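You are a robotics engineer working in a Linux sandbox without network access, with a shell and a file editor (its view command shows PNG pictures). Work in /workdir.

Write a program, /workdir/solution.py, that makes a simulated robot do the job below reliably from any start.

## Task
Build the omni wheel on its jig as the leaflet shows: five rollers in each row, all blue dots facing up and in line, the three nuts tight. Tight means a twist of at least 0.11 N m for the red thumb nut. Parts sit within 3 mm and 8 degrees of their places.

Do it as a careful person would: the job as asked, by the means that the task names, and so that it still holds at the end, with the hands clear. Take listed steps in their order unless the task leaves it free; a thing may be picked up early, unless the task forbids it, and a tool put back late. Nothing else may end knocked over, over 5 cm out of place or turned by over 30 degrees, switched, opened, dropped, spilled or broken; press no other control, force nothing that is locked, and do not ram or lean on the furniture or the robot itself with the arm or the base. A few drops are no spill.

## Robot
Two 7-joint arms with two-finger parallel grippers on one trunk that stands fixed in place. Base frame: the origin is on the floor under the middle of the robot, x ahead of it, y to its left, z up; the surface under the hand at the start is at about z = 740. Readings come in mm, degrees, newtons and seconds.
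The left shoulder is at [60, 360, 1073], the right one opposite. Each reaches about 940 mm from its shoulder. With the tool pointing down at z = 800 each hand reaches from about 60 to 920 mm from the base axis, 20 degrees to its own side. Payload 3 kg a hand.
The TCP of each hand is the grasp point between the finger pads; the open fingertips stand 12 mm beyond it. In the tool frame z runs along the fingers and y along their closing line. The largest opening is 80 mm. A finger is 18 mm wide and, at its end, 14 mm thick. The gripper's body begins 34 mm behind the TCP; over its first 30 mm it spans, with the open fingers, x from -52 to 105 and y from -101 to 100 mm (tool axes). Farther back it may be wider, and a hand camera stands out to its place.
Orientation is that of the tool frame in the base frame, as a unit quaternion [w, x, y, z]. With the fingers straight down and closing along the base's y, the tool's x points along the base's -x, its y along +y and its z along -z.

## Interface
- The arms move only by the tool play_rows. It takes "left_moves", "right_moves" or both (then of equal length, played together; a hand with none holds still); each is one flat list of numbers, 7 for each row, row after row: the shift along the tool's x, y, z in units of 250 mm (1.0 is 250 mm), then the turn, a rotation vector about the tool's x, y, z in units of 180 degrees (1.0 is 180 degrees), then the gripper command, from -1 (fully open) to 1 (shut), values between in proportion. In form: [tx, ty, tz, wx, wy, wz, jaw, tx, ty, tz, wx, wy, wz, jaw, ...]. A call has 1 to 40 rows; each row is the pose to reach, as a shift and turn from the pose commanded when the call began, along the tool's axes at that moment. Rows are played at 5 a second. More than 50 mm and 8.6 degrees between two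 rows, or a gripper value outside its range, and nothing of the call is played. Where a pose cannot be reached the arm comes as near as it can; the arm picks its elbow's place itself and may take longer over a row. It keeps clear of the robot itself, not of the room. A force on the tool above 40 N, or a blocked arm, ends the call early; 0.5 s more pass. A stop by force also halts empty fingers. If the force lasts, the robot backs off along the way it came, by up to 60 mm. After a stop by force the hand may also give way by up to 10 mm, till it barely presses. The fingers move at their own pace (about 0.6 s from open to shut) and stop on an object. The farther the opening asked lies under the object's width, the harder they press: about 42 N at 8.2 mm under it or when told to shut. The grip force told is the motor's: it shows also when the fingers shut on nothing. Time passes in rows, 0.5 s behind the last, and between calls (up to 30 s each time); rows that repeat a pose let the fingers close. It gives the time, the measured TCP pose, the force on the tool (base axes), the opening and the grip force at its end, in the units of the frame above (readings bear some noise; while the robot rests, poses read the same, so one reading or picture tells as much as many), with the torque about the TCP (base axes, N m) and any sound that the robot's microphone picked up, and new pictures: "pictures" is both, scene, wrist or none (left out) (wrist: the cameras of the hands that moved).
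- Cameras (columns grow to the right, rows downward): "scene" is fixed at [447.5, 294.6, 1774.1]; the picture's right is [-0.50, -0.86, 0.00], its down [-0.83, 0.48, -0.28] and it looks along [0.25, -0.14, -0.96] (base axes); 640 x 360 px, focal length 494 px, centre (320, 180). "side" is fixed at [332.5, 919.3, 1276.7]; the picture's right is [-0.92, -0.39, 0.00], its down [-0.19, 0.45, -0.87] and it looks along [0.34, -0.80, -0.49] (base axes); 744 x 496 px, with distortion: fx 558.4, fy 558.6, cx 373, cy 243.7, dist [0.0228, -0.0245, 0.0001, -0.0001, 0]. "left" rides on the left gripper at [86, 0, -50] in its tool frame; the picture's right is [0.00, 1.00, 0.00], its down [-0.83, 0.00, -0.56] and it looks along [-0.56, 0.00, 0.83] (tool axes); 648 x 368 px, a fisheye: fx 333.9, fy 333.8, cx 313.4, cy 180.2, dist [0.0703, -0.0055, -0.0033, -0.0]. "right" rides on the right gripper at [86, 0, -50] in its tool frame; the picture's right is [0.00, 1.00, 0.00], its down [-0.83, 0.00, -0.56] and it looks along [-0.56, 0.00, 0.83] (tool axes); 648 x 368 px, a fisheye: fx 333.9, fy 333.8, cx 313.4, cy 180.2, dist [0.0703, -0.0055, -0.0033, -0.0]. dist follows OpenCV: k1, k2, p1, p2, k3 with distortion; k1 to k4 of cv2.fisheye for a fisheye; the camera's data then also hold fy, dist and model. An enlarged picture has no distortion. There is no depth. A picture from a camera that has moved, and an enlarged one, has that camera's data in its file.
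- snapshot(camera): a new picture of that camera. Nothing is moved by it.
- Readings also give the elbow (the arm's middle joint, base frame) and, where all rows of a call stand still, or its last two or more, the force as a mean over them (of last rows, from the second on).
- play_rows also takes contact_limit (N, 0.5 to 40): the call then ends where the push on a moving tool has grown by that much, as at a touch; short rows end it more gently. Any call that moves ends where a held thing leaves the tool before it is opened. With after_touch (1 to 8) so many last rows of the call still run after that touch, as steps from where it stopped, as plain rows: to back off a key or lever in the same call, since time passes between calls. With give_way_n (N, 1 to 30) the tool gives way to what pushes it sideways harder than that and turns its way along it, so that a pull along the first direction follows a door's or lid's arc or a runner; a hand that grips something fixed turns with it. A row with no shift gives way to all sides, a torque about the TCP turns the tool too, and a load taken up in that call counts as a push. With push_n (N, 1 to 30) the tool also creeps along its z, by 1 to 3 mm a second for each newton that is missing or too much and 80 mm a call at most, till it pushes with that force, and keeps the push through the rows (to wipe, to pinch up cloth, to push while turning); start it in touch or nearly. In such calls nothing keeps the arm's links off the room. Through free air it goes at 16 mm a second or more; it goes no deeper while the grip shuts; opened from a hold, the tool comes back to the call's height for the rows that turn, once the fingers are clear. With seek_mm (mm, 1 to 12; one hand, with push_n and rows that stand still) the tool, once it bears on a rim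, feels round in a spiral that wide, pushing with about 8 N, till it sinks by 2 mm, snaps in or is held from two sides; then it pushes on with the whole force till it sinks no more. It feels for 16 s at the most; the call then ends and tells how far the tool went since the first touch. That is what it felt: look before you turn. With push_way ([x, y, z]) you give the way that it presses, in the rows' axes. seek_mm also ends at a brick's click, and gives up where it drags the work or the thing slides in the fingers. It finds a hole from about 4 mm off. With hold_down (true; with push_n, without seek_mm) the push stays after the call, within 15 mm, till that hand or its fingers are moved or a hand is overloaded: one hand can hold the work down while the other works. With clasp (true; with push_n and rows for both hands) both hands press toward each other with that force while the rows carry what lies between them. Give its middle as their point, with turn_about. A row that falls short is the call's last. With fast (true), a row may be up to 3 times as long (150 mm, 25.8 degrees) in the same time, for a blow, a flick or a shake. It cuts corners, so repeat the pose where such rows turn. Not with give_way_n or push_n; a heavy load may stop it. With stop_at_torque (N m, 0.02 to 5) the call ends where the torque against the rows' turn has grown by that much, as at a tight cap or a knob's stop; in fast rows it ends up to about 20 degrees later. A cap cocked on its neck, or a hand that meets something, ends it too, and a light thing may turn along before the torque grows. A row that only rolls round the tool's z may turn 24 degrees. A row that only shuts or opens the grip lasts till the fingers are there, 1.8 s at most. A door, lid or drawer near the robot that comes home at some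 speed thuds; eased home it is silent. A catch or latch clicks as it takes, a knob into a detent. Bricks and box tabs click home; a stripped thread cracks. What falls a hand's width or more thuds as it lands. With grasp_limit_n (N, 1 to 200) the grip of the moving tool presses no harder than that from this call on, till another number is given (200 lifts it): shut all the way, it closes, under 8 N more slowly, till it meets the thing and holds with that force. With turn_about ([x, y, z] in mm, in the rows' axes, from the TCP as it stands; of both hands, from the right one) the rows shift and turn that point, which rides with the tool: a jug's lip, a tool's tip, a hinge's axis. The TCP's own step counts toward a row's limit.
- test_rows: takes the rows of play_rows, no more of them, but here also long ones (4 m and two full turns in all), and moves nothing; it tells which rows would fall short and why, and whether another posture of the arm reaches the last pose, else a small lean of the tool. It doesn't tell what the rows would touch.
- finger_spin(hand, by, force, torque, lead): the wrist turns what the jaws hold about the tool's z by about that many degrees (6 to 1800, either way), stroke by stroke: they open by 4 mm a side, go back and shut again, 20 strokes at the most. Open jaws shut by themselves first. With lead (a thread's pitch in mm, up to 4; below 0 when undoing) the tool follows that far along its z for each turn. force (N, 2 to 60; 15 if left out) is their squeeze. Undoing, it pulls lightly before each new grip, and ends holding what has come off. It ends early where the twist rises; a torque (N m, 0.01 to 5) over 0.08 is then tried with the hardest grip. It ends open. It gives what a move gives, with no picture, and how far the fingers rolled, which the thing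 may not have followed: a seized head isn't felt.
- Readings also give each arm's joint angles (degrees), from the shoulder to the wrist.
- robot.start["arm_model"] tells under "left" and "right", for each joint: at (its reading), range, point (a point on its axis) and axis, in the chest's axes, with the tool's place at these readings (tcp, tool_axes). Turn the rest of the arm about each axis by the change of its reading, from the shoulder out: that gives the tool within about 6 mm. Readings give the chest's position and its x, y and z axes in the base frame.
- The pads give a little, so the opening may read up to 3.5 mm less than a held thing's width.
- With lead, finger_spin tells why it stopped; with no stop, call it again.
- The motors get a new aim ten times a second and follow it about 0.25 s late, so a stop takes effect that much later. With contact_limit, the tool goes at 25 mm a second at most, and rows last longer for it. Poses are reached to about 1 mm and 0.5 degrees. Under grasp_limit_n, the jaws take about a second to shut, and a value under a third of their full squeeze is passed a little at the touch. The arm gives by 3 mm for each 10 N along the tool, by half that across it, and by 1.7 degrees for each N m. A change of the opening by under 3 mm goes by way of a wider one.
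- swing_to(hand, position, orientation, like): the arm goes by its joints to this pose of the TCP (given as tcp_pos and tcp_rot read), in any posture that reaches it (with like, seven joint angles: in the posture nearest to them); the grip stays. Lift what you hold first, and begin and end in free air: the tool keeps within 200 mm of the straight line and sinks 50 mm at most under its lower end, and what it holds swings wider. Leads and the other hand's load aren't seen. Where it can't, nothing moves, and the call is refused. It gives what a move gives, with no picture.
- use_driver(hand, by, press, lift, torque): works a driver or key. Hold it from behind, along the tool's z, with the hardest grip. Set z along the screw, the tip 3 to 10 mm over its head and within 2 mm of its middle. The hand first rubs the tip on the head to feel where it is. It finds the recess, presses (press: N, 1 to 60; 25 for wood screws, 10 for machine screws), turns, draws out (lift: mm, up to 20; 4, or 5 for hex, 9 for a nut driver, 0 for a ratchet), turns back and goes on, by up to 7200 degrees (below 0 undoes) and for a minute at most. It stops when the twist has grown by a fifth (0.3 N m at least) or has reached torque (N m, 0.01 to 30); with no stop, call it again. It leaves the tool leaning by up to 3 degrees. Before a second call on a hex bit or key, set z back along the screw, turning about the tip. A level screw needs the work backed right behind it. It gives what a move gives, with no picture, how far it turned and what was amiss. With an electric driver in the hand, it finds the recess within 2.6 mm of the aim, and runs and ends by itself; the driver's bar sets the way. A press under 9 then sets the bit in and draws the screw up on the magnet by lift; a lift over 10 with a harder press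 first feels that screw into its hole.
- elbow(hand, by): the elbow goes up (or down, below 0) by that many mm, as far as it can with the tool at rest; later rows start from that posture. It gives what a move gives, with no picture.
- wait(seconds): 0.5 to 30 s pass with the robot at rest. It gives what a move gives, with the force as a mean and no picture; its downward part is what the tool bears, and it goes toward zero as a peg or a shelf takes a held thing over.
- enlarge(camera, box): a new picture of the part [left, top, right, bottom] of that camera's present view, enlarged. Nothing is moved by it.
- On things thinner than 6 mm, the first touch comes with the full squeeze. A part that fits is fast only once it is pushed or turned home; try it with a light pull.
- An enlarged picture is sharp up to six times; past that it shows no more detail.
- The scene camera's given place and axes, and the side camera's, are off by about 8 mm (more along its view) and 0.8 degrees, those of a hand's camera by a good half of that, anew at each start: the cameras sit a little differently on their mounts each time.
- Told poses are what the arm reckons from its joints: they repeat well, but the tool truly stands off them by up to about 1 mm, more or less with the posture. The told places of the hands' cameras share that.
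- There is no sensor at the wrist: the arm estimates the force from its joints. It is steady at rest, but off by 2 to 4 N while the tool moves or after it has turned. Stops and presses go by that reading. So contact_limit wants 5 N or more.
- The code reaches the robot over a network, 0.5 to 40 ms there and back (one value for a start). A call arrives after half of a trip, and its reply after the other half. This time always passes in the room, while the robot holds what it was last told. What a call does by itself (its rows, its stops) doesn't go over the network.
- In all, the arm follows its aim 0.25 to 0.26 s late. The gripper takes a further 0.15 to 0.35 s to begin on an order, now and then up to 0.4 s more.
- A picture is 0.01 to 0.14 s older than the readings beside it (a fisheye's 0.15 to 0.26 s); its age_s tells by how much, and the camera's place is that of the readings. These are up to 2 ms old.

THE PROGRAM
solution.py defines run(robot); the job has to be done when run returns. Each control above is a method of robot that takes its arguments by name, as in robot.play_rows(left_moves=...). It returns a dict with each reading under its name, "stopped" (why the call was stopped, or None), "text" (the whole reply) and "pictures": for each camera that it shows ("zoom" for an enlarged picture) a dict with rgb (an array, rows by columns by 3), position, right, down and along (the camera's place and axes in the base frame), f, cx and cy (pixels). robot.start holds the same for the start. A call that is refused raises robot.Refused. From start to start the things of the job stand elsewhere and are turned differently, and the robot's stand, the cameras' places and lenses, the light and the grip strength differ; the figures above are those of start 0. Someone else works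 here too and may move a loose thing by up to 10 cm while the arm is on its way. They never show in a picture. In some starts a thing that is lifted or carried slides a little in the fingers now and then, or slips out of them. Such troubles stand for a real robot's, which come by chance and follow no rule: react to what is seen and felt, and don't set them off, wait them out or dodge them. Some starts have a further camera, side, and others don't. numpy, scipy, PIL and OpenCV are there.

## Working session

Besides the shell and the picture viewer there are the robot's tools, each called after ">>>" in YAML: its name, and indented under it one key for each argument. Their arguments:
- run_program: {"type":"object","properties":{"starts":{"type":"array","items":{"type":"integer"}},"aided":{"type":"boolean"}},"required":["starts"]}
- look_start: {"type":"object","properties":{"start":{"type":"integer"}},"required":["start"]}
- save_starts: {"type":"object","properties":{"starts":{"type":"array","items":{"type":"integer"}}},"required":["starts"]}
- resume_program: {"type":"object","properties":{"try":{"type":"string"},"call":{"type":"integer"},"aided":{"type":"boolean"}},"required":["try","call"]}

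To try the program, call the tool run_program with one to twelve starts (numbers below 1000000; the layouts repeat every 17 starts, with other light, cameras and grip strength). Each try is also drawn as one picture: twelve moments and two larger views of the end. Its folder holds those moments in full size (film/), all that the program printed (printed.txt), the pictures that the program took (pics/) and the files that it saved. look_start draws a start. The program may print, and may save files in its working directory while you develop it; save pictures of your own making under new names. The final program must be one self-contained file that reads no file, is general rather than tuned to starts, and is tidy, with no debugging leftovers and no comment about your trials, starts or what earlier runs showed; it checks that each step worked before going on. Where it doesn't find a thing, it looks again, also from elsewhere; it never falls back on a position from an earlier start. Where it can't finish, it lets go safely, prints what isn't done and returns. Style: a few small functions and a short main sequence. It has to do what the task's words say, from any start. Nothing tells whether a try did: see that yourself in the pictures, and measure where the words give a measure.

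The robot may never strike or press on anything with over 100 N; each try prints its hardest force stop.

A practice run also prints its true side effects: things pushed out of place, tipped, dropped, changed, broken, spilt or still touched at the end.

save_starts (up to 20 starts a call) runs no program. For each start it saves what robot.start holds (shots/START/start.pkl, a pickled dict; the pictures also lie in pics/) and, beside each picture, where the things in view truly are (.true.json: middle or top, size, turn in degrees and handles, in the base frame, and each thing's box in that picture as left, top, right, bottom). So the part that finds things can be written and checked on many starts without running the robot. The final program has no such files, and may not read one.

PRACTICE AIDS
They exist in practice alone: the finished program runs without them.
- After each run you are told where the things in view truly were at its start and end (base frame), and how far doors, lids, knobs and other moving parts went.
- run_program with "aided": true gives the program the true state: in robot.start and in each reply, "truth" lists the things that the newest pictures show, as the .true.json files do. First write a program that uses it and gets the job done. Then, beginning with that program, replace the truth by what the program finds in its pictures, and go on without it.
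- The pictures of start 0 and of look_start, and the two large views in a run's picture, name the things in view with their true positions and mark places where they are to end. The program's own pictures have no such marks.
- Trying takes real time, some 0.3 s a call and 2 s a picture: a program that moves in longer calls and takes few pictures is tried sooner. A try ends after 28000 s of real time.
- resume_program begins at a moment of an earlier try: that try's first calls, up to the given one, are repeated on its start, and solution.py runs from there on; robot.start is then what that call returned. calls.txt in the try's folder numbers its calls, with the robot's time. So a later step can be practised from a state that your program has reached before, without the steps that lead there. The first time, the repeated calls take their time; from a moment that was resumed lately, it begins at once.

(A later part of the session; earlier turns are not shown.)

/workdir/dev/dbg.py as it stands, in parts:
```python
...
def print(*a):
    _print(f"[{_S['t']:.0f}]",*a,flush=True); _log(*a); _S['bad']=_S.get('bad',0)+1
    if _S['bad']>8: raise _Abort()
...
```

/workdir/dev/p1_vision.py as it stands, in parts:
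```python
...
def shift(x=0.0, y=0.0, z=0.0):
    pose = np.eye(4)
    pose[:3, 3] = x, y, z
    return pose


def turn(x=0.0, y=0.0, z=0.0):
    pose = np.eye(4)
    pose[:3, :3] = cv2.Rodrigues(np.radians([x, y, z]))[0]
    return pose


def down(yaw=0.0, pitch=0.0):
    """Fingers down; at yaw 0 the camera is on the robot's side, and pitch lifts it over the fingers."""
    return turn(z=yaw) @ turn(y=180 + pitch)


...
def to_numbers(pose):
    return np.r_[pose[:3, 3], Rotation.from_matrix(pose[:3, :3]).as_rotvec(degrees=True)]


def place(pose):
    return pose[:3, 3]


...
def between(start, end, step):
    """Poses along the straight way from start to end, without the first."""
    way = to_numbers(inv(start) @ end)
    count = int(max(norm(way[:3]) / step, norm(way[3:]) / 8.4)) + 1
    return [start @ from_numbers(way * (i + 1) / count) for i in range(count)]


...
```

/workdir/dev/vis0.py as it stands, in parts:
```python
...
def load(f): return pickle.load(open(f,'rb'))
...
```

```bash
cd /workdir; for s in 0 11 3 7; do echo == $s; grep -n -B3 -A3 finger_spin runs/011_start$s/calls.txt | head -24 | cut -d: -f2- | tr '\n' ';'; echo; done; sed -n '/STEP nut/,$p' runs/011_start11/log.txt | cut -c1-250 | head -30; python3 - <<'E'
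import json,glob
f=sorted(glob.glob('/workdir/shots/11/pics/*.true.json'))[0]
d=json.load(open(f)); print(d.keys()); 
for t in d['things'][:20]: print(t)
E
```

```text
== 0
138-138 207.1 s play_rows;139-139 208.8 s play_rows;140-140 209.9 s play_rows;141 229.2 s finger_spin;142-142 230.3 s play_rows;143-143 231.8 s play_rows;144-144 231.8 s enlarge;--;151-151 243.3 s play_rows;152-152 244.2 s play_rows;153-153 245.1 s play_rows;154 309.9 s finger_spin;155-155 317.3 s play_rows;156-156 317.3 s enlarge;157-157 317.4 s enlarge;--;161-161 322.5 s play_rows;162-162 323.4 s play_rows;163-163 324.3 s play_rows;164 398.8 s finger_spin;165-165 398.8 s enlarge;166-166 402.1 s play_rows;167-167 402.1 s enlarge;
== 11
112-112 173.1 s play_rows;113-113 175.2 s play_rows;114-114 176.3 s play_rows;115 195.6 s finger_spin;116-116 196.7 s play_rows;117-117 198.2 s play_rows;118-118 198.3 s enlarge;--;121-121 204.9 s enlarge;122-122 207.3 s play_rows;123-123 208.2 s play_rows;124 271.6 s finger_spin;125-125 278.9 s play_rows;126-126 279.0 s enlarge;127-127 279.1 s enlarge;--;131-131 284.3 s play_rows;132-132 285.3 s play_rows;133-133 286.2 s play_rows;134 335.1 s finger_spin;135-135 335.1 s enlarge;136-136 336.8 s play_rows;137-137 340.4 s swing_to;--;
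== 3
133-133 216.7 s play_rows;134-134 218.7 s play_rows;135-135 219.8 s play_rows;136 239.4 s finger_spin;137-137 240.6 s play_rows;138-138 242.1 s play_rows;139-139 242.2 s enlarge;--;143-143 251.2 s play_rows;144-144 252.2 s play_rows;145-145 253.1 s play_rows;146 317.4 s finger_spin;147-147 324.6 s play_rows;148-148 324.6 s enlarge;149-149 324.8 s enlarge;150-150 327.2 s play_rows;151 411.0 s finger_spin;152-152 411.1 s enlarge;153-153 412.8 s play_rows;154-154 416.3 s swing_to;--;165-165 434.6 s play_rows;166-166 436.5 s play_rows;167-167 437.7 s play_rows;
== 7
131-131 204.3 s play_rows;132-132 206.2 s play_rows;133-133 207.3 s play_rows;134 234.9 s finger_spin;135-135 236.0 s play_rows;136-136 237.5 s play_rows;137-137 237.5 s enlarge;--;142-142 247.5 s enlarge;143-143 249.9 s play_rows;144-144 250.8 s play_rows;145 313.6 s finger_spin;146-146 320.9 s play_rows;147-147 320.9 s enlarge;148-148 321.0 s enlarge;--;150-150 324.3 s play_rows;151-151 325.2 s play_rows;152-152 326.1 s play_rows;153 382.9 s finger_spin;154-154 382.9 s enlarge;155-155 384.5 s play_rows;156-156 389.6 s swing_to;--;
[148|193] STEP nut
[148|193] PICK nut [792.8  86.8 753.5  -0.    0.1]
[153|197]   swing right 3.5s [-0.2  -0.3  -0.19 -0.23 -0.11  0.11] [-11.2, -43.8, -0.7, 166.6, -0.3, 57.0, -11.4] []
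[158|202]    rec v40 nut [793.  87. 754.] -> nut [793.9  86.5 754.2  -0.    1.2] 0.9
[164|209] PICKED nut left grip 0 w 13.8 [793.5  86.4 794.1 -15.  178.8] J [14.9, 64.9, 9.8, 57.8, -11.2, 57.1, 10.0]
[168|215]   load v41 0.86 [-1.59 -1.05  0.7   0.   -0.12  0.  ]
[168|217]   wheel v42 0.84 [-0.08 -0.12  0.17 -0.34]
[173|226]   lined [ -0.04   0.22 -10.19   0.05  -0.25  -0.38]
[175|232]   play left False miss [ 0.68 -0.32 -1.73  0.08 -0.13 -0.1 ] F [-0.1, 0.6, -0.2] w 13.8 ['stopped in row 7 (left hand): contact']
[175|232] FITTED nut 3 left twist -3 [ 0.33 -0.34 -5.39  0.02 -0.36 -0.13] F [-0.1, 0.6, -0.2]
[196|286] SPIN left {'by': 360, 'force': 20} moved [  0.66   0.54   0.1   -0.22  -0.13 179.86] w 22.8 F [-0.8, 2.6, 2.3] stopped: None ['fingers rolled: 360.0', 'strokes: 3']
[198|292]   SEAT 3 True v43 0.92 [-0.83  0.46  4.34  0.23  0.15 -0.07]
[205|301]   wheel v44 0.88 [ 0.25 -0.2   0.05 -1.1 ]
[205|304]   SEAT 3 True v45 0.97 [-0.45  0.2   4.07 -0.15 -0.48 -0.25]
[272|470] SPIN left {'by': 1800, 'force': 20, 'torque': 0.17} moved [  -1.07   -0.11    1.4     0.22    0.2  -139.41] w 22.5 F [-0.3, 2.8, 2.8] stopped: None ['fingers rolled: 1120.0', 'strokes: 7']
[279|477]   wheel v46 0.88 [-0.21 -0.09  0.08 -0.48]
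[279|478]   SEAT 3 True v47 0.92 [-0.41  0.08  1.8  -0.14 -0.39 -0.31]
[335|624] SPIN left {'by': 1800, 'force': 20, 'torque': 0.17} moved [ -1.02   1.69   0.81   0.2    0.19 150.36] w 23.2 F [-1.8, 1.8, 2.3] stopped: the twist at the wrist rose to the torque asked for ['fingers rolled: 687.0', 'strokes: 6', 'stopped: t
[335|625]   SEAT 3 True v48 0.89 [ 0.34  0.39  0.55 -0.06  0.14  0.36]
[335|625] PICK nut [472.2 231.4 745.5   0.    0. ]
[340|630]   swing left 3.6s [-0.1  -0.02 -0.56  0.11 -0.23 -0.  ] [-11.6, -44.4, -0.3, 167.0, -0.1, 57.2, -11.8] []
[346|636]    rec v49 nut [472. 231. 746.] -> nut [472.6 231.5 744.8   0.    0. ] 0.95
[355|644] PICKED nut right grip 0 w 13.8 [472.3 231.  786.   60.  180. ] J [37.8, 55.1, 22.3, 81.0, -24.4, 48.6, 7.8]
[360|652]   load v50 0.98 [-1.04 -0.39  1.17 -0.   -0.28  0.  ]
[360|653]   wheel v51 0.89 [ 0.03 -0.14  0.22 -2.18]
[365|660]   lined [-0.09  0.29 -9.84 -0.03 -0.36 -0.12]
[367|667]   play right False miss [-0.2  -0.44 -4.03 -0.03 -0.23 -0.05] F [-0.5, -1.4, 0.4] w 13.5 ['stopped in row 7 (right hand): contact']
[367|667] FITTED nut 4 right twist -4 [ 0.24 -0.55 -5.54 -0.03 -0.36 -0.12] F [-0.5, -1.4, 0.4]
[396|746] SPIN right {'by': 360, 'force': 20} moved [ 0.66  0.46 -0.    0.17 -0.2   0.11] w 23.0 F [0.8, -1.0, -1.2] stopped: None ['fingers rolled: 360.0', 'strokes: 4']
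[399|750]   SEAT 4 True v52 1.00 [ 0.04 -0.11  3.4   0.32 -0.37  0.35]
dict_keys(['time_s', 'things'])
{'name': 'orange middle plate', 'centre': [747.0, 220.0, 774.0], 'size': [121.0, 121.0, 24.0], 'yaw': -90.0, 'tilt': 0, 'foot_top_z': [762.0, 785.0], 'box': [234, 208, 322, 282]}
{'name': 'silver side plate', 'centre': [748.0, -160.0, 767.0], 'size': [121.0, 118.0, 9.0], 'yaw': -90.0, 'tilt': 0, 'foot_top_z': [762.0, 771.0], 'box': [24, 204, 89, 262]}
{'name': 'black roller', 'centre': [614.0, 139.0, 759.0], 'size': [48.0, 22.0, 22.0], 'yaw': -70.0, 'tilt': 0, 'foot_top_z': [748.0, 771.0], 'box': [191, 147, 224, 170]}
{'name': 'black roller', 'centre': [506.0, 369.0, 759.0], 'size': [48.0, 22.0, 22.0], 'yaw': -36.0, 'tilt': 1, 'foot_top_z': [748.0, 771.0], 'box': [392, 52, 429, 90]}
{'name': 'black roller', 'centre': [522.0, 71.0, 759.0], 'size': [48.0, 22.0, 22.0], 'yaw': -60.0, 'tilt': 0, 'foot_top_z': [748.0, 771.0], 'box': [123, 74, 157, 105]}
{'name': 'black roller', 'centre': [701.0, 336.0, 759.0], 'size': [48.0, 22.0, 22.0], 'yaw': 80.0, 'tilt': 0, 'foot_top_z': [748.0, 771.0], 'box': [347, 207, 381, 225]}
{'name': 'black roller', 'centre': [474.0, 187.0, 751.0], 'size': [48.0, 22.0, 22.0], 'yaw': 10.0, 'tilt': 0, 'foot_top_z': [740.0, 762.0], 'box': [220, 13, 250, 60]}
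{'name': 'black roller', 'centre': [814.0, -32.0, 759.0], 'size': [48.0, 22.0, 22.0], 'yaw': -24.0, 'tilt': 0, 'foot_top_z': [748.0, 771.0], 'box': [125, 253, 141, 275]}
{'name': 'black roller', 'centre': [516.0, -225.0, 759.0], 'size': [48.0, 22.0, 22.0], 'yaw': 58.0, 'tilt': 0, 'foot_top_z': [748.0, 771.0], 'box': [-40, 91, -13, 120]}
{'name': 'black roller', 'centre': [626.0, -257.0, 759.0], 'size': [48.0, 22.0, 22.0], 'yaw': 77.0, 'tilt': 0, 'foot_top_z': [748.0, 771.0], 'box': [-22, 162, 0, 178]}
{'name': 'black roller', 'centre': [615.0, -104.0, 759.0], 'size': [48.0, 22.0, 22.0], 'yaw': -34.0, 'tilt': 0, 'foot_top_z': [748.0, 771.0], 'box': [42, 149, 59, 175]}
{'name': 'black roller', 'centre': [464.0, -90.0, 751.0], 'size': [48.0, 22.0, 22.0], 'yaw': 69.0, 'tilt': 0, 'foot_top_z': [740.0, 762.0], 'box': [9, 40, 44, 71]}
{'name': 'red thumb nut', 'centre': [700.0, 85.0, 753.0], 'size': [14.0, 14.0, 11.0], 'yaw': 38.0, 'tilt': 0, 'foot_top_z': [748.0, 759.0], 'box': [177, 204, 189, 217]}
{'name': 'red thumb nut', 'centre': [472.0, 232.0, 745.0], 'size': [14.0, 14.0, 11.0], 'yaw': 111.0, 'tilt': 0, 'foot_top_z': [740.0, 751.0], 'box': [271, 26, 287, 41]}
{'name': 'red thumb nut', 'centre': [793.0, 87.0, 753.0], 'size': [14.0, 14.0, 11.0], 'yaw': 120.0, 'tilt': 0, 'foot_top_z': [748.0, 759.0], 'box': [191, 251, 202, 263]}
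{'name': 'silver wheel hub', 'centre': [674.0, 30.0, 791.0], 'size': [121.0, 118.0, 54.0], 'yaw': -90.0, 'tilt': 0, 'foot_top_z': [764.0, 818.0], 'box': [96, 162, 180, 242]}
```

```bash
cd /workdir; cat dev/x_common.py | head -60; cat dev/x2.py | head -60
```

```text
import pickle
np.set_printoptions(suppress=True,linewidth=200,precision=2)
def extra(r):
    return [l for l in r['text'].split('\n') if not l.startswith(('left_','right_','chest','t:','left joints','right joints','stopped in'))]
def keep(name,v,items=(),mount=None):
    d=dict(v.picture); d['extra']=dict(pos=place(v.tool),rot=v.tool[:3,:3],w=v.opening,mount=inv(v.told)@v.camera,items=[(p.name,q) for p,q in items])
    pickle.dump(d,open(name+'.pkl','wb'))
    im=np.ascontiguousarray(v.picture['rgb'][:,:,::-1])
    for part,pose in items:
        P=apply(pose,outline(v,part,pose))[:,0]
        for u,s in zip(v.project(P),v.sees(P)):
            if np.all(np.abs(u)<5000): cv2.circle(im,tuple(int(x) for x in np.round(u*16)),14,(0,255,0) if s else (255,0,255),-1,cv2.LINE_AA,4)
    cv2.imwrite(name+'.png',im)
def show(h,tag=''):
    print(tag,h.name,'t',h.reading['t'],'aim',place(h.aim),'err',to_numbers(inv(h.aim)@h.pose()),'F',h.read('force'),'T',h.read('torque'),'w',h.read('gripper_width'),h.read('gripper_force'),h.reading['stopped'] or '',[l for l in extra(h.reading) if l.strip()])
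def calibrate0(hand,hub):
    views,found=[],[]
    face=heading(place(hub)-hand.shoulder)
    for yaw,pitch in ((-95,25),(-80,-10),(0,0),(80,-10),(95,25)):
        pose=hand.viewpoint(place(hub),220,down(face+yaw,pitch))
        hand.move(pose); hand.play([pose]*2); show(hand,'cal'); print(hand.read('joint angles'))
        v=hand.look_at(place(hub),85)
        p=fit([v],HUB,search(v,HUB,[hub],20)[0],[9,9,9,1,1,3],(4,2.5,1.5,0.8))
        e=apply(p,HUB.edges); views.append(v); found.append(find_edges(v,e,3))
        print(to_numbers(p),agreement(v,HUB,p)); keep(f'cal_{hand.name}{len(views)}',v,[(HUB,p)])
    def res(n):
        out=[]
        for v,f in zip(views,found):
            v.camera=v.told@from_numbers(n[:6])
            out.append(misfit(v,apply(hub@from_numbers(n[6:]),HUB.edges),f))
        return np.concatenate(out+[n[9:11]*30])
    r=least_squares(res,np.zeros(12),loss='soft_l1',f_scale=0.5); n=r.x
    print('mount',n[:6].round(3).tolist(),'hub',to_numbers(hub@from_numbers(n[6:])).round(3).tolist(),np.median(np.abs(r.fun)))
    hand.mount=from_numbers(n[:6])
    return hub@from_numbers(n[6:])
def plate_job(H,part,pl,seat,drop):
    n=part.name[:3]
    G=[turn(z=part.first_pocket+72*i)@shift(17.3,0,3)@down(f) for i in range(5) for f in (0,180)]
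    G=min(G,key=lambda g:max(abs(H.twist(pl@g)),abs(H.twist(seat@g))))
    H.opening=66; g=pl@G
    H.move(moved_to(g,np.r_[g[:2,3],920])); H.play([H.aim]*2)
    v=H.look_at(place(pl),80); pl=fit([v],part,search(v,part,[pl],15)[0],[5,5,5,.2,.2,3],(3,2,1,.6)); keep(n+'_pre',v,[(part,pl)]); print(n,to_numbers(pl),agreement(v,part,pl),v.rgb.shape)
    g=pl@G; H.move(shift(z=15)@g); H.settle(shift(z=15)@g); H.move(shift(z=-15)@H.aim,5,contact_limit=8); show(H,'down')
    v=H.look_at(place(pl),70); keep(n+'_at',v,[(part,pl)])
    H.set_fingers(0,grasp_limit_n=200); show(H,'shut')
    H.move(shift(z=20)@H.aim,5); H.play([H.aim]*2); show(H,'lift')
    held=inv(G)
    def inhand(tag):
        v=H.look_at(apply(H.pose(),[25,0,5]),65); p=fit([v],part,v.tool@held,[3,3,3,3,3,3],(3,2,1,.6,.4)); keep(n+tag,v,[(part,p)]); print(tag,to_numbers(G@inv(v.tool)@p),agreement(v,part,p),v.rgb.shape)
        return inv(v.tool)@p
    held=inhand('_held')
    H.move(moved_to(H.aim,np.r_[H.aim[:2,3],870]),15)
    top=818-778.6+part.thickness-(23.5 if part is MIDDLE else 32.5)+4
    g=seat@inv(held); H.move(moved_to(g,np.r_[g[:2,3],870]),20); H.move(shift(z=top)@g,10); H.play([H.aim]*2)
    held=inhand('_held2'); g=seat@inv(held)
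    H.settle(shift(z=top)@g); show(H,'above'); print(to_numbers(inv(g)@H.pose()))
    ok=H.move(shift(z=-9)@H.aim,1.5,contact_limit=7); show(H,'in1'); print(to_numbers(inv(g)@H.pose())); inhand('_in1')
    if ok:
        H.move(shift(z=9-top+drop)@H.aim,3,contact_limit=10); show(H,'in2'); print(to_numbers(inv(g)@H.pose())); inhand('_in2')
    H.set_fingers(66); show(H,'open'); H.move(shift(z=100)@H.aim,15); H.play([H.aim]*2)
    v=H.look_at(place(seat),80); p=fit([v],part,seat,[3,3,3,1,1,3],(3,2,1,.6)); keep(n+'_after',v,[(part,p)]); print('after',to_numbers(inv(seat)@p),agreement(v,part,p))
    return p
def nut_job(H,nut,yaw,top,k,torque):
    n=f'nut{k}'; g=shift(*place(nut))@down(yaw)@shift(z=-8.5); H.opening=30
    H.move(moved_to(g,np.r_[g[:2,3],900])); H.move(shift(z=70)@g); H.play([H.aim]*2)
    v=H.look_at(place(nut),25); m,nut=recognise(v,NUT,place(nut),8); keep(n+'_pre',v,[(NUT,nut)]); print(n,m,to_numbers(nut))
    g=shift(*nut[:2,3],top[2,3]-811.1+753.5)@down(yaw)@shift(z=-8.5)
    H.move(shift(z=15)@g,15,contact_limit=10); H.settle(shift(z=15)@g); H.move(shift(z=-15)@H.aim,5,contact_limit=8); show(H,'down')
    v=H.look_at(place(nut),20); p=fit([v],NUT,nut,[4,4,4,.1,.1,.01]); keep(n+'_at',v,[(NUT,p)]); print('at',to_numbers(p),place(inv(v.tool)@p))
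    H.set_fingers(0,grasp_limit_n=20); show(H,'shut')
    H.move(shift(z=100)@H.aim,15)
    seat=top@shift(*STUDS[k])@shift(z=5.5); g=shift(*place(seat))@down(heading(place(seat)-H.shoulder))@shift(z=-8.5)
    H.move(shift(z=40)@g); H.move(shift(z=12)@g,10); H.play([H.aim]*2)
    v=H.look_at(apply(H.pose(),[0,0,10]),20); p=fit([v],NUT,v.tool@shift(z=8.5),[3,3,3,3,3,.01]); keep(n+'_held',v,[(NUT,p)]); held=inv(v.tool)@p; print('held',to_numbers(held),agreement(v,NUT,p))
    g=shift(*(place(seat)-place(g@held)))@g
    H.settle(shift(z=12)@g); show(H,'above'); print(to_numbers(inv(g)@H.pose()))
    H.move(shift(z=-10)@H.aim,1,contact_limit=5); show(H,'on'); print(to_numbers(inv(g)@H.pose()))
    v=H.look_at(apply(H.pose(),[0,0,10]),20); keep(n+'_on',v,[(NUT,v.tool@held)])
    H.play([H.aim],grasp_limit_n=200)
    for i in range(4):
        H.reading=H.robot.finger_spin(hand=H.name,by=1800,lead=0.8,torque=torque); H.aim=H.pose(); show(H,'spin'); print(to_numbers(inv(g)@H.pose()),H.read('joint angles'),[k for k in H.reading if not k.startswith(('left','right'))])
        H.opening=float(H.read('gripper_width'))
        v=H.look_at(apply(H.pose(),[0,0,10]),20); p=fit([v],NUT,v.tool@held,[3,3,3,3,3,.01]); keep(n+f'_spin{i}',v,[(NUT,p)]); print('nut',place(inv(seat)@p))
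        if H.reading['stopped']: break
    H.move(shift(z=80)@H.aim,15)
def run(robot):
    R=Hand(robot,'right'); L=Hand(robot,'left')
    print(R.eye[:3,3],L.eye[:3,3])
    park=lambda H:H.move(shift(330,420*H.side,1020)@down(),45)
    park(L)
    hubR=calibrate0(R,shift(675,130,778.6)); park(R)
    hubL=calibrate0(L,shift(675,130,778.6))
    plate_job(L,MIDDLE,shift(747,320,785.5),hubL@shift(z=23.5),1); park(L)
    top=plate_job(R,SIDE,shift(747,-60,771),hubR@shift(z=32.5),5.5); park(R)
    nut_job(L,shift(703,230,753.5),-106,hubL@shift(z=32.5),1,0.18)
```

```bash
cd /workdir/dev; cat > x3.py <<'E'

np.set_printoptions(suppress=True,linewidth=200,precision=2)
def run(robot):
    S=dict(r=robot.start); n='left'
    def pose():
        r=S['r']; p=shift(*r[n+'_tcp_pos']); p[:3,:3]=Rotation.from_quat(np.roll(r[n+'_tcp_rot'],-1)).as_matrix(); return p
    p0=pose()
    def extra(r): return [l for l in r['text'].split('\n') if l.strip() and not l.startswith(('left_','right_','chest','t:','left joints','right joints','stops so far','truth'))]
    def log(*a):
        print(*a,flush=True)
    def things():
        r=robot.snapshot(camera=n); T=r['truth']
        if 'dump' not in S: S['dump']=1; log(str(T)[:300])
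        T=T['things'] if isinstance(T,dict) and 'things' in T else T
        if isinstance(T,dict): T=sum([x['things'] if isinstance(x,dict) else x for x in T.values()],[])
        return [(t['name'].split()[1],t['centre'],t.get('yaw')) for t in T if 'roller' not in t['name'] and 'middle' not in t['name'] and norm(np.array(t['centre'])[:2]-place(p0)[:2])<25]
    def goto(p,op):
        a=pose(); rows=[[*to_numbers(inv(a)@q)/np.repeat([250,180],3),1-op/40] for q in between(a,p,5)+[p]*2]
        S['r']=robot.play_rows(left_moves=np.ravel(rows).tolist())
    def spin(**k):
        t=S['r']['t']; r=S['r']=robot.finger_spin(hand=n,**k)
        log(k,'%.0fs'%(r['t']-t),'moved',to_numbers(inv(p0)@pose()),'w',r[n+'_gripper_width'],'F',r[n+'_force'],'T',r[n+'_torque'],'J7',r[n+'_joint angles'][6],extra(r)); log('     ',things())
        return r['stopped']
    log(things(),p0,robot.start[n+'_joint angles'])
    force=20 if p0[1,3]<60 else 40
    for i in range(9):
        if spin(by=140,force=force,torque=0.05,lead=0.8): break
    for tq in (0.05,0.08,0.11,0.14,0.17,0.2,0.25,0.3,0.4,0.6):
        spin(by=140,force=force,torque=tq,lead=0.8)
E
cat p1_vision.py x3.py > ../solution.py; python3 -m py_compile ../solution.py; grep -E "^\[(3[0-9][0-9])" ../runs/011_start0/log.txt | cut -c1-200; python3 -c "
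import pickle; s=pickle.load(open('/workdir/shots/0/start.pkl','rb')); print(s['arm_model']['left']['range'])"
```

```text
[310|576] SPIN left {'by': 1800, 'force': 20, 'torque': 0.17} moved [   2.37   -1.09    0.69    0.75    0.13 -139.62] w 21.9 F [3.1, -0.6, -2.4] stopped: None ['fingers rolled: 1120.0', 'strokes: 7']
[317|584]   wheel v47 0.90 [-0.76  0.78  0.12 -0.09]
[317|585]   SEAT 3 True v48 0.96 [-0.12 -0.5   1.84 -0.14 -0.38 -0.2 ]
[399|818] SPIN left {'by': 1800, 'force': 20, 'torque': 0.17} moved [  0.09  -1.2   -0.6    0.25  -0.47 102.49] w 21.6 F [3.9, -1.6, -2.1] stopped: the twist at the wrist rose to the torque asked for 
[399|820]   SEAT 3 True v49 0.87 [ 0.55 -0.14  0.65  0.03  0.22 -0.02]
[399|820] PICK nut [493.5 345.4 747.4  -0.1  90.8]
[[-164.0, 164.0], [-99.0, 99.0], [-164.0, 164.0], [6.0, 174.0], [-164.0, 164.0], [-33.0, 179.0], [-209.0, 119.0]]
```

>>> resume_program:
  try: "011_start11"
  call: 133
  aided: true

```text
start 11: the program ran to its end; ended at 580 s after 31 calls; force stops 0; side effects: none; picture: runs/013_start11/film.png
truly, at the start (base frame, mm): orange middle plate middle [747.0, 220.0, 774.0], turned -90.0 degrees; silver side plate middle [748.0, -160.0, 767.0], turned -90.0 degrees; black roller middle [614.0, 139.0, 759.0], turned -70.0 degrees; black roller middle [506.0, 369.0, 759.0], turned -36.0 degrees; black roller middle [522.0, 71.0, 759.0], turned -60.0 degrees; black roller middle [701.0, 336.0, 759.0], turned 80.0 degrees; black roller middle [474.0, 187.0, 751.0], turned 10.0 degrees; black roller middle [814.0, -32.0, 759.0], turned -24.0 degrees; black roller middle [516.0, -225.0, 759.0], turned 58.0 degrees; black roller middle [626.0, -257.0, 759.0], turned 77.0 degrees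; black roller middle [615.0, -104.0, 759.0], turned -34.0 degrees; black roller middle [464.0, -90.0, 751.0], turned 69.0 degrees; red thumb nut middle [700.0, 85.0, 753.0], turned 38.0 degrees; red thumb nut middle [472.0, 232.0, 745.0], turned 111.0 degrees; red thumb nut middle [793.0, 87.0, 753.0], turned 120.0 degrees; silver wheel hub middle [674.0, 30.0, 791.0], turned -90.0 degrees
truly, at the end (base frame, mm): orange middle plate middle [675.0, 30.0, 790.0], turned -92.0 degrees; silver side plate middle [676.0, 30.0, 807.0], turned -92.0 degrees; black roller middle [611.0, 138.0, 759.0], turned -70.0 degrees; black roller middle [416.0, 294.0, 751.0], turned -51.0 degrees; black roller middle [519.0, 70.0, 759.0], turned -60.0 degrees; black roller middle [698.0, 337.0, 759.0], turned 80.0 degrees; black roller middle [474.0, 187.0, 751.0], turned 10.0 degrees; black roller middle [813.0, -34.0, 759.0], turned -24.0 degrees; black roller middle [514.0, -223.0, 759.0], turned 58.0 degrees; black roller middle [623.0, -256.0, 759.0], turned 77.0 degrees; black roller middle [613.0, -106.0, 759.0], turned -34.0 degrees; black roller middle [464.0, -90.0, 751.0], turned 69.0 degrees; red thumb nut middle [700.0, 85.0, 753.0], turned 38.0 degrees; red thumb nut middle [472.0, 232.0, 745.0], turned 111.0 degrees; red thumb nut middle [665.0, 49.0, 817.0], turned 81.0 degrees; silver wheel hub middle [674.0, 30.0, 791.0], turned -92.0 degrees
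      [('side', [676.0, 30.0, 807.0], -92.0), ('thumb', [665.0, 49.0, 817.0], 85.0), ('wheel', [674.0, 30.0, 791.0], -92.0)]
{'by': 140, 'force': 20, 'torque': 0.14, 'lead': 0.8} 24s moved [ -1.23   2.14   0.41   0.84  -0.33 111.63] w 21.8 F [-1.0, 2.5, 2.2] T [-0.5, 0.06, 0.16] J7 -98.6 ['fingers rolled: 140.0', 'strokes: 4']
      [('side', [676.0, 30.0, 807.0], -92.0), ('thumb', [665.0, 49.0, 817.0], 85.0), ('wheel', [674.0, 31.0, 791.0], -92.0)]
{'by': 140, 'force': 20, 'torque': 0.17, 'lead': 0.8} 32s moved [-1.36  2.32  0.31  0.44  0.47 93.11] w 23.0 F [-1.1, 3.3, 1.9] T [-0.47, 0.06, 0.15] J7 -81.5 ['fingers rolled: 95.0', 'strokes: 4', 'stopped: the twist at the wrist rose to the torque asked for']
      [('side', [676.0, 30.0, 807.0], -92.0), ('thumb', [665.0, 49.0, 817.0], 83.0), ('wheel', [674.0, 30.0, 791.0], -92.0)]
{'by': 140, 'force': 20, 'torque': 0.2, 'lead': 0.8} 17s moved [ -1.33   1.74  -0.19   0.78   0.52 113.34] w 21.8 F [-1.6, 1.5, 2.3] T [-0.35, -0.04, 0.17] J7 -99.9 ['fingers rolled: 140.0', 'strokes: 3']
      [('side', [676.0, 30.0, 807.0], -92.0), ('thumb', [665.0, 49.0, 817.0], 83.0), ('wheel', [674.0, 30.0, 791.0], -92.0)]
{'by': 140, 'force': 20, 'torque': 0.25, 'lead': 0.8} 18s moved [ -1.21   1.56  -0.49   0.92   0.19 133.43] w 23.0 F [-2.5, 2.3, 1.1] T [-0.52, -0.09, 0.0] J7 -118.3 ['fingers rolled: 140.0', 'strokes: 3']
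      [('side', [676.0, 30.0, 807.0], -92.0), ('thumb', [665.0, 49.0, 817.0], 83.0), ('wheel', [674.0, 30.0, 791.0], -92.0)]
{'by': 140, 'force': 20, 'torque': 0.3, 'lead': 0.8} 16s moved [ -1.64   2.02  -0.99   0.96  -0.01 153.22] w 21.8 F [-2.3, 3.4, 2.7] T [-0.44, 0.01, 0.09] J7 -136.3 ['fingers rolled: 140.0', 'strokes: 2']
      [('side', [676.0, 30.0, 807.0], -92.0), ('thumb', [665.0, 49.0, 817.0], 82.0), ('wheel', [674.0, 30.0, 791.0], -92.0)]
{'by': 140, 'force': 20, 'torque': 0.4, 'lead': 0.8} 16s moved [ -2.18   1.86  -0.59   1.06  -0.07 173.41] w 22.5 F [-3.5, 3.3, 2.3] T [-0.51, -0.15, 0.08] J7 -154.8 ['fingers rolled: 140.0', 'strokes: 2']
      [('side', [676.0, 30.0, 807.0], -92.0), ('thumb', [665.0, 49.0, 817.0], 82.0), ('wheel', [674.0, 30.0, 791.0], -92.0)]
{'by': 140, 'force': 20, 'torque': 0.6, 'lead': 0.8} 16s moved [  -1.83    1.67   -1.09   -1.45   -0.28 -166.43] w 22.5 F [-2.5, 3.4, 3.3] T [-0.52, -0.09, 0.08] J7 -173.1 ['fingers rolled: 140.0', 'strokes: 2']
      [('side', [676.0, 30.0, 807.0], -92.0), ('thumb', [665.0, 49.0, 817.0], 81.0), ('wheel', [674.0, 30.0, 791.0], -92.0)]
```

```bash
cd /workdir; cat runs/013_start11/printed.txt | cut -c1-300
```

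```text
[{'name': 'orange middle plate', 'centre': [675.0, 30.0, 790.0], 'size': [121.0, 121.0, 24.0], 'yaw': -90.0, 'tilt': 0, 'foot_top_z': [779.0, 802.0]}, {'name': 'silver side plate', 'centre': [676.0, 30.0, 807.0], 'size': [121.0, 118.0, 9.0], 'yaw': -90.0, 'tilt': 0, 'foot_top_z': [802.0, 811.0]}, {'
[('side', [676.0, 30.0, 807.0], -90.0), ('thumb', [664.0, 49.0, 818.0], 58.0), ('wheel', [673.0, 31.0, 791.0], -90.0)] [[ -0.88   0.48   0.   662.7 ]
 [  0.48   0.88  -0.    47.8 ]
 [ -0.     0.    -1.   825.6 ]
 [  0.     0.     0.     1.  ]] [20.9, 41.1, 7.3, 96.4, -7.0, 42.8, 3.2]
{'by': 140, 'force': 20, 'torque': 0.05, 'lead': 0.8} 17s moved [ -0.1    1.08   0.3    0.15   0.07 138.65] w 22.8 F [-2.6, 1.9, 2.1] T [-0.42, -0.1, 0.2] J7 -121.4 ['fingers rolled: 140.0', 'strokes: 4']
      [('side', [676.0, 30.0, 807.0], -90.0), ('thumb', [664.0, 49.0, 818.0], -84.0), ('wheel', [673.0, 30.0, 791.0], -90.0)]
{'by': 140, 'force': 20, 'torque': 0.05, 'lead': 0.8} 24s moved [ -0.23   1.26   0.3   -0.15   0.1  157.81] w 22.8 F [-2.7, 1.5, 3.2] T [-0.31, -0.18, 0.16] J7 -139.1 ['fingers rolled: 140.0', 'strokes: 4']
      [('side', [676.0, 30.0, 807.0], -90.0), ('thumb', [664.0, 49.0, 818.0], 137.0), ('wheel', [673.0, 30.0, 791.0], -90.0)]
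{'by': 140, 'force': 20, 'torque': 0.05, 'lead': 0.8} 24s moved [ -0.31   1.31   0.4    0.    -0.72 176.8 ] w 23.0 F [-2.0, 2.1, 2.6] T [-0.31, -0.06, 0.2] J7 -157.1 ['fingers rolled: 140.0', 'strokes: 4']
      [('side', [676.0, 30.0, 807.0], -90.0), ('thumb', [664.0, 49.0, 817.0], -3.0), ('wheel', [673.0, 30.0, 791.0], -90.0)]
{'by': 140, 'force': 20, 'torque': 0.05, 'lead': 0.8} 32s moved [ -0.24   1.04   0.     0.08  -0.21 135.88] w 22.0 F [-3.1, 1.7, 2.6] T [-0.42, -0.14, 0.13] J7 -119.8 ['fingers rolled: 140.0', 'strokes: 5']
      [('side', [676.0, 30.0, 807.0], -90.0), ('thumb', [664.0, 49.0, 817.0], -143.0), ('wheel', [673.0, 30.0, 791.0], -90.0)]
{'by': 140, 'force': 20, 'torque': 0.05, 'lead': 0.8} 23s moved [-1.3   1.38  0.91  0.73 -0.38 84.87] w 22.2 F [-2.4, 1.1, 1.6] T [-0.39, 0.06, 0.03] J7 -74.3 ['fingers rolled: 103.0', 'strokes: 3', 'stopped: the twist at the wrist rose to the torque asked for']
      [('side', [676.0, 30.0, 807.0], -92.0), ('thumb', [665.0, 49.0, 817.0], 97.0), ('wheel', [674.0, 30.0, 791.0], -92.0)]
{'by': 140, 'force': 20, 'torque': 0.05, 'lead': 0.8} 12s moved [-1.34  1.52  0.91  0.82 -0.53 84.62] w 22.0 F [-2.2, 1.6, 1.7] T [-0.3, -0.16, 0.08] J7 -74.2 ['fingers rolled: 0.0', 'strokes: 2', 'stopped: the twist at the wrist rose to the torque asked for']
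      [('side', [676.0, 30.0, 807.0], -92.0), ('thumb', [665.0, 49.0, 817.0], 91.0), ('wheel', [674.0, 30.0, 791.0], -92.0)]
{'by': 140, 'force': 20, 'torque': 0.08, 'lead': 0.8} 12s moved [-1.25  1.47  1.01  0.82 -0.53 85.03] w 22.0 F [-1.4, 1.3, 1.3] T [-0.27, -0.12, 0.1] J7 -74.5 ['fingers rolled: 1.0', 'strokes: 2', 'stopped: the twist at the wrist rose to the torque asked for']
      [('side', [677.0, 30.0, 807.0], -90.0), ('thumb', [665.0, 48.0, 817.0], 89.0), ('wheel', [674.0, 30.0, 791.0], -90.0)]
{'by': 140, 'force': 20, 'torque': 0.11, 'lead': 0.8} 12s moved [-1.3   1.38  0.91  0.62 -0.37 90.69] w 22.0 F [-0.4, 1.9, 1.1] T [-0.29, 0.2, 0.07] J7 -79.4 ['fingers rolled: 2.0', 'strokes: 2', 'stopped: the twist at the wrist rose to the torque asked for']
      [('side', [676.0, 30.0, 807.0], -92.0), ('thumb', [665.0, 49.0, 817.0], 85.0), ('wheel', [674.0, 30.0, 791.0], -92.0)]
{'by': 140, 'force': 20, 'torque': 0.14, 'lead': 0.8} 24s moved [ -1.23   2.14   0.41   0.84  -0.33 111.63] w 21.8 F [-1.0, 2.5, 2.2] T [-0.5, 0.06, 0.16] J7 -98.6 ['fingers rolled: 140.0', 'strokes: 4']
      [('side', [676.0, 30.0, 807.0], -92.0), ('thumb', [665.0, 49.0, 817.0], 85.0), ('wheel', [674.0, 31.0, 791.0], -92.0)]
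{'by': 140, 'force': 20, 'torque': 0.17, 'lead': 0.8} 32s moved [-1.36  2.32  0.31  0.44  0.47 93.11] w 23.0 F [-1.1, 3.3, 1.9] T [-0.47, 0.06, 0.15] J7 -81.5 ['fingers rolled: 95.0', 'strokes: 4', 'stopped: the twist at the wrist rose to the torque asked for']
      [('side', [676.0, 30.0, 807.0], -92.0), ('thumb', [665.0, 49.0, 817.0], 83.0), ('wheel', [674.0, 30.0, 791.0], -92.0)]
{'by': 140, 'force': 20, 'torque': 0.2, 'lead': 0.8} 17s moved [ -1.33   1.74  -0.19   0.78   0.52 113.34] w 21.8 F [-1.6, 1.5, 2.3] T [-0.35, -0.04, 0.17] J7 -99.9 ['fingers rolled: 140.0', 'strokes: 3']
      [('side', [676.0, 30.0, 807.0], -92.0), ('thumb', [665.0, 49.0, 817.0], 83.0), ('wheel', [674.0, 30.0, 791.0], -92.0)]
{'by': 140, 'force': 20, 'torque': 0.25, 'lead': 0.8} 18s moved [ -1.21   1.56  -0.49   0.92   0.19 133.43] w 23.0 F [-2.5, 2.3, 1.1] T [-0.52, -0.09, 0.0] J7 -118.3 ['fingers rolled: 140.0', 'strokes: 3']
      [('side', [676.0, 30.0, 807.0], -92.0), ('thumb', [665.0, 49.0, 817.0], 83.0), ('wheel', [674.0, 30.0, 791.0], -92.0)]
{'by': 140, 'force': 20, 'torque': 0.3, 'lead': 0.8} 16s moved [ -1.64   2.02  -0.99   0.96  -0.01 153.22] w 21.8 F [-2.3, 3.4, 2.7] T [-0.44, 0.01, 0.09] J7 -136.3 ['fingers rolled: 140.0', 'strokes: 2']
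      [('side', [676.0, 30.0, 807.0], -92.0), ('thumb', [665.0, 49.0, 817.0], 82.0), ('wheel', [674.0, 30.0, 791.0], -92.0)]
{'by': 140, 'force': 20, 'torque': 0.4, 'lead': 0.8} 16s moved [ -2.18   1.86  -0.59   1.06  -0.07 173.41] w 22.5 F [-3.5, 3.3, 2.3] T [-0.51, -0.15, 0.08] J7 -154.8 ['fingers rolled: 140.0', 'strokes: 2']
      [('side', [676.0, 30.0, 807.0], -92.0), ('thumb', [665.0, 49.0, 817.0], 82.0), ('wheel', [674.0, 30.0, 791.0], -92.0)]
{'by': 140, 'force': 20, 'torque': 0.6, 'lead': 0.8} 16s moved [  -1.83    1.67   -1.09   -1.45   -0.28 -166.43] w 22.5 F [-2.5, 3.4, 3.3] T [-0.52, -0.09, 0.08] J7 -173.1 ['fingers rolled: 140.0', 'strokes: 2']
      [('side', [676.0, 30.0, 807.0], -92.0), ('thumb', [665.0, 49.0, 817.0], 81.0), ('wheel', [674.0, 30.0, 791.0], -92.0)]
```

```bash
cd /workdir; grep -n "grasp_limit" runs/011_start11/solution.py; cat runs/013_start11/calls.txt | sed -n 130,170p
```

```text
960:    hand.set_fingers(0, grasp_limit_n=200 if thing.part in PLATES else 25)
1082:        hand.set_fingers(0, grasp_limit_n=200)
130 283.4 s play_rows
131 284.3 s play_rows
132 285.3 s play_rows
133 286.2 s play_rows
134 286.2 s snapshot
135 303.1 s finger_spin
136 303.1 s snapshot
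137 327.2 s finger_spin
138 327.2 s snapshot
139 351.2 s finger_spin
140 351.3 s snapshot
141 383.6 s finger_spin
142 383.6 s snapshot
143 406.7 s finger_spin
144 406.7 s snapshot
145 418.3 s finger_spin
146 418.3 s snapshot
147 430.2 s finger_spin
148 430.2 s snapshot
149 442.1 s finger_spin
150 442.1 s snapshot
151 466.6 s finger_spin
152 466.6 s snapshot
153 498.1 s finger_spin
154 498.1 s snapshot
155 514.7 s finger_spin
156 514.8 s snapshot
157 532.6 s finger_spin
158 532.6 s snapshot
159 548.8 s finger_spin
160 548.8 s snapshot
161 564.4 s finger_spin
162 564.4 s snapshot
163 580.0 s finger_spin
164 580.0 s snapshot
```

```bash
cd /workdir/dev; cat > x3.py <<'E'

np.set_printoptions(suppress=True,linewidth=200,precision=2)
def run(robot):
    S=dict(r=robot.start); n='left'
    def pose():
        r=S['r']; p=shift(*r[n+'_tcp_pos']); p[:3,:3]=Rotation.from_quat(np.roll(r[n+'_tcp_rot'],-1)).as_matrix(); return p
    S['aim']=pose()
    p0=shift(663.5,47.8,824.4)@down(-28.6)
    def extra(r): return [l[:90] for l in r['text'].split('\n') if l.strip() and not l.startswith(('left_','right_','chest','t:','left joints','right joints','stops so far','truth'))]
    log=lambda *a:print(*a,flush=True)
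    def things():
        T=robot.snapshot(camera=n)['truth']
        d={t['name'].split()[1]:t for t in T if 'roller' not in t['name'] and norm(np.array(t['centre'])[:2]-place(p0)[:2])<25}
        return 'REL %.0f (nut %s %.0f hub %s %.0f)'%(d['thumb']['yaw']-d['wheel']['yaw']-90,d['thumb']['centre'],d['thumb']['yaw'],d['wheel']['centre'],d['wheel']['yaw'])
    def play(P,op,**k):
        a=S['aim']; rows=[[*to_numbers(inv(a)@q)/np.repeat([250,180],3),1-op/40] for q in P]
        r=S['r']=robot.play_rows(left_moves=np.ravel(rows).tolist(),**k); S['aim']=pose() if r['stopped'] else P[-1]; return r
    def goto(p,op): play(between(S['aim'],p,5)+[p]*2,op)
    def st(): r=S['r']; return 'w %s g %s F %s T %s e %s'%(r[n+'_gripper_width'],r[n+'_gripper_force'],r[n+'_force'],r[n+'_torque'],to_numbers(inv(S['aim'])@pose()))
    def trial(tag,speed=8,by=64,dz=0,limit=200,dx=0,dy=0,**k):
        off=shift(dx,dy,dz)
        goto(p0,22); play([p0]*3,0,grasp_limit_n=200); play([p0@turn(z=-6*i) for i in (1,2,3,4,5,5)],0); play([S['aim']]*2,22)
        a=things()
        goto(p0@turn(z=-30)@off,22); play([S['aim']]*3,0,grasp_limit_n=limit); s1=st()
        r=play([p0@turn(z=-30+speed*(i+1))@off for i in range(by//speed)],0,**k); s2=st(); play([S['aim']]*3,22)
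        log(tag,a[:7],'->',things(),extra(r),'\n     ',s1,'\n     ',s2,'\n     ',st())
    log(things(),pose(),st())
    trial('base'); trial('slow',speed=2); trial('quick',speed=16); trial('long',speed=20,by=140)
    trial('deep',dz=1.5); trial('high',dz=-2.5)
    trial('10N',limit=10); trial('20N',limit=20); trial('30N',limit=30)
    trial('dx4',dx=4); trial('dx7',dx=7)
    for op in (22,0):
        goto(p0@turn(z=-30),22)
        for tq in (0.03,0.05,0.08,0.11,0.14,0.17,0.2,0.24):
            goto(p0@turn(z=-30),22); play([S['aim']]*3,op,grasp_limit_n=200); a=pose()
            r=play([p0@turn(z=-30+4*(i+1)) for i in range(15)],op,stop_at_torque=tq)
            log('probe',op,tq,'turned %.0f'%to_numbers(inv(a)@pose())[5],r['stopped'],st()); play([S['aim']]*2,22)
    log(things())
E
cat p1_vision.py x3.py > ../solution.py; python3 -m py_compile ../solution.py
```

```text
(no output)
```

>>> resume_program:
  try: "013_start11"
  call: 143
  aided: true

```text
start 11: the program ran to its end; ended at 662 s after 178 calls; force stops 0; side effects: none; picture: runs/014_start11/film.png
truly, at the start (base frame, mm): orange middle plate middle [747.0, 220.0, 774.0], turned -90.0 degrees; silver side plate middle [748.0, -160.0, 767.0], turned -90.0 degrees; black roller middle [614.0, 139.0, 759.0], turned -70.0 degrees; black roller middle [506.0, 369.0, 759.0], turned -36.0 degrees; black roller middle [522.0, 71.0, 759.0], turned -60.0 degrees; black roller middle [701.0, 336.0, 759.0], turned 80.0 degrees; black roller middle [474.0, 187.0, 751.0], turned 10.0 degrees; black roller middle [814.0, -32.0, 759.0], turned -24.0 degrees; black roller middle [516.0, -225.0, 759.0], turned 58.0 degrees; black roller middle [626.0, -257.0, 759.0], turned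 77.0 degrees; black roller middle [615.0, -104.0, 759.0], turned -34.0 degrees; black roller middle [464.0, -90.0, 751.0], turned 69.0 degrees; red thumb nut middle [700.0, 85.0, 753.0], turned 38.0 degrees; red thumb nut middle [472.0, 232.0, 745.0], turned 111.0 degrees; red thumb nut middle [793.0, 87.0, 753.0], turned 120.0 degrees; silver wheel hub middle [674.0, 30.0, 791.0], turned -90.0 degrees
truly, at the end (base frame, mm): orange middle plate middle [676.0, 29.0, 790.0], turned -92.0 degrees; silver side plate middle [678.0, 29.0, 807.0], turned -92.0 degrees; black roller middle [612.0, 137.0, 759.0], turned -70.0 degrees; black roller middle [416.0, 294.0, 751.0], turned -51.0 degrees; black roller middle [521.0, 69.0, 759.0], turned -60.0 degrees; black roller middle [698.0, 336.0, 759.0], turned 80.0 degrees; black roller middle [474.0, 187.0, 751.0], turned 10.0 degrees; black roller middle [814.0, -35.0, 759.0], turned -23.0 degrees; black roller middle [514.0, -224.0, 759.0], turned 58.0 degrees; black roller middle [624.0, -257.0, 759.0], turned 76.0 degrees; black roller middle [615.0, -107.0, 759.0], turned -34.0 degrees; black roller middle [464.0, -90.0, 751.0], turned 69.0 degrees; red thumb nut middle [472.0, 232.0, 745.0], turned 111.0 degrees; red thumb nut middle [666.0, 48.0, 817.0], turned 61.0 degrees; silver wheel hub middle [675.0, 29.0, 791.0], turned -92.0 degrees; blue work mat middle [676.0, 29.0, 756.0], turned -90.0 degrees
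22 0.11 turned 60 None w 22.0 g 0.0 F [-2.5, 2.6, 2.0] T [-0.33, -0.13, 0.0] e [-0.12  0.39 -0.6   0.14 -0.21 -0.03]
probe 22 0.14 turned 60 None w 22.0 g 0.1 F [-1.8, 2.4, 2.4] T [-0.29, -0.19, -0.04] e [ 0.14 -0.03 -0.4  -0.07 -0.36 -0.03]
probe 22 0.17 turned 60 None w 22.0 g 0.0 F [-0.9, 2.3, -0.5] T [-0.57, -0.03, 0.15] e [-0.24  0.2   0.1   0.11  0.2  -0.19]
probe 22 0.2 turned 57 stopped in row 15 (left hand): the torque grew by the amount asked; the commanded pose is now the measured one w 22.0 g 0.0 F [-0.8, 1.2, 0.9] T [-0.35, -0.1, 0.03] e [ 0.  0.  0. -0.  0. -0.]
probe 22 0.24 turned 60 None w 22.0 g 0.2 F [-1.9, 2.4, 0.3] T [-0.35, 0.04, 0.13] e [-0.3  -0.65 -0.1   0.1  -0.06 -0.03]
probe 0 0.03 turned 3 stopped in row 2 (left hand): the torque grew by the amount asked; the commanded pose is now the measured one w 12.8 g 39.1 F [-0.8, -2.2, -0.1] T [0.0, -0.15, -0.1] e [ 0.  0.  0. -0. -0.  0.]
probe 0 0.05 turned 4 stopped in row 3 (left hand): the torque grew by the amount asked; the commanded pose is now the measured one w 12.8 g 39.1 F [-0.3, 0.6, -0.6] T [-0.26, 0.1, -0.05] e [-0.  0.  0.  0.  0.  0.]
probe 0 0.08 turned 2 stopped in row 2 (left hand): the torque grew by the amount asked; the commanded pose is now the measured one w 12.8 g 38.5 F [-0.8, -0.8, 1.0] T [0.07, 0.14, 0.13] e [ 0. -0. -0. -0.  0.  0.]
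probe 0 0.11 turned 10 stopped in row 4 (left hand): the torque grew by the amount asked; the commanded pose is now the measured one w 12.8 g 40.0 F [-0.8, -0.1, 0.3] T [-0.23, -0.13, -0.11] e [-0.  0.  0. -0.  0.  0.]
probe 0 0.14 turned 12 stopped in row 5 (left hand): the torque grew by the amount asked; the commanded pose is now the measured one w 12.8 g 38.9 F [-1.0, 1.1, 0.3] T [-0.11, -0.18, -0.09] e [ 0. -0.  0.  0.  0.  0.]
probe 0 0.17 turned 8 stopped in row 4 (left hand): the torque grew by the amount asked; the commanded pose is now the measured one w 12.8 g 39.0 F [-2.2, -0.7, 0.4] T [0.01, -0.09, 0.03] e [ 0.  0.  0.  0.  0. -0.]
probe 0 0.2 turned 11 stopped in row 5 (left hand): the torque grew by the amount asked; the commanded pose is now the measured one w 12.8 g 39.0 F [-0.8, -0.6, 1.5] T [0.06, -0.07, 0.03] e [ 0. -0.  0.  0.  0. -0.]
probe 0 0.24 turned 11 stopped in row 4 (left hand): the torque grew by the amount asked; the commanded pose is now the measured one w 12.8 g 38.7 F [-2.0, 0.0, 1.2] T [-0.15, -0.14, -0.03] e [0. 0. 0. 0. 0. 0.]
REL 63 (nut [666.0, 48.0, 817.0] 61 hub [675.0, 29.0, 791.0] -92)
```

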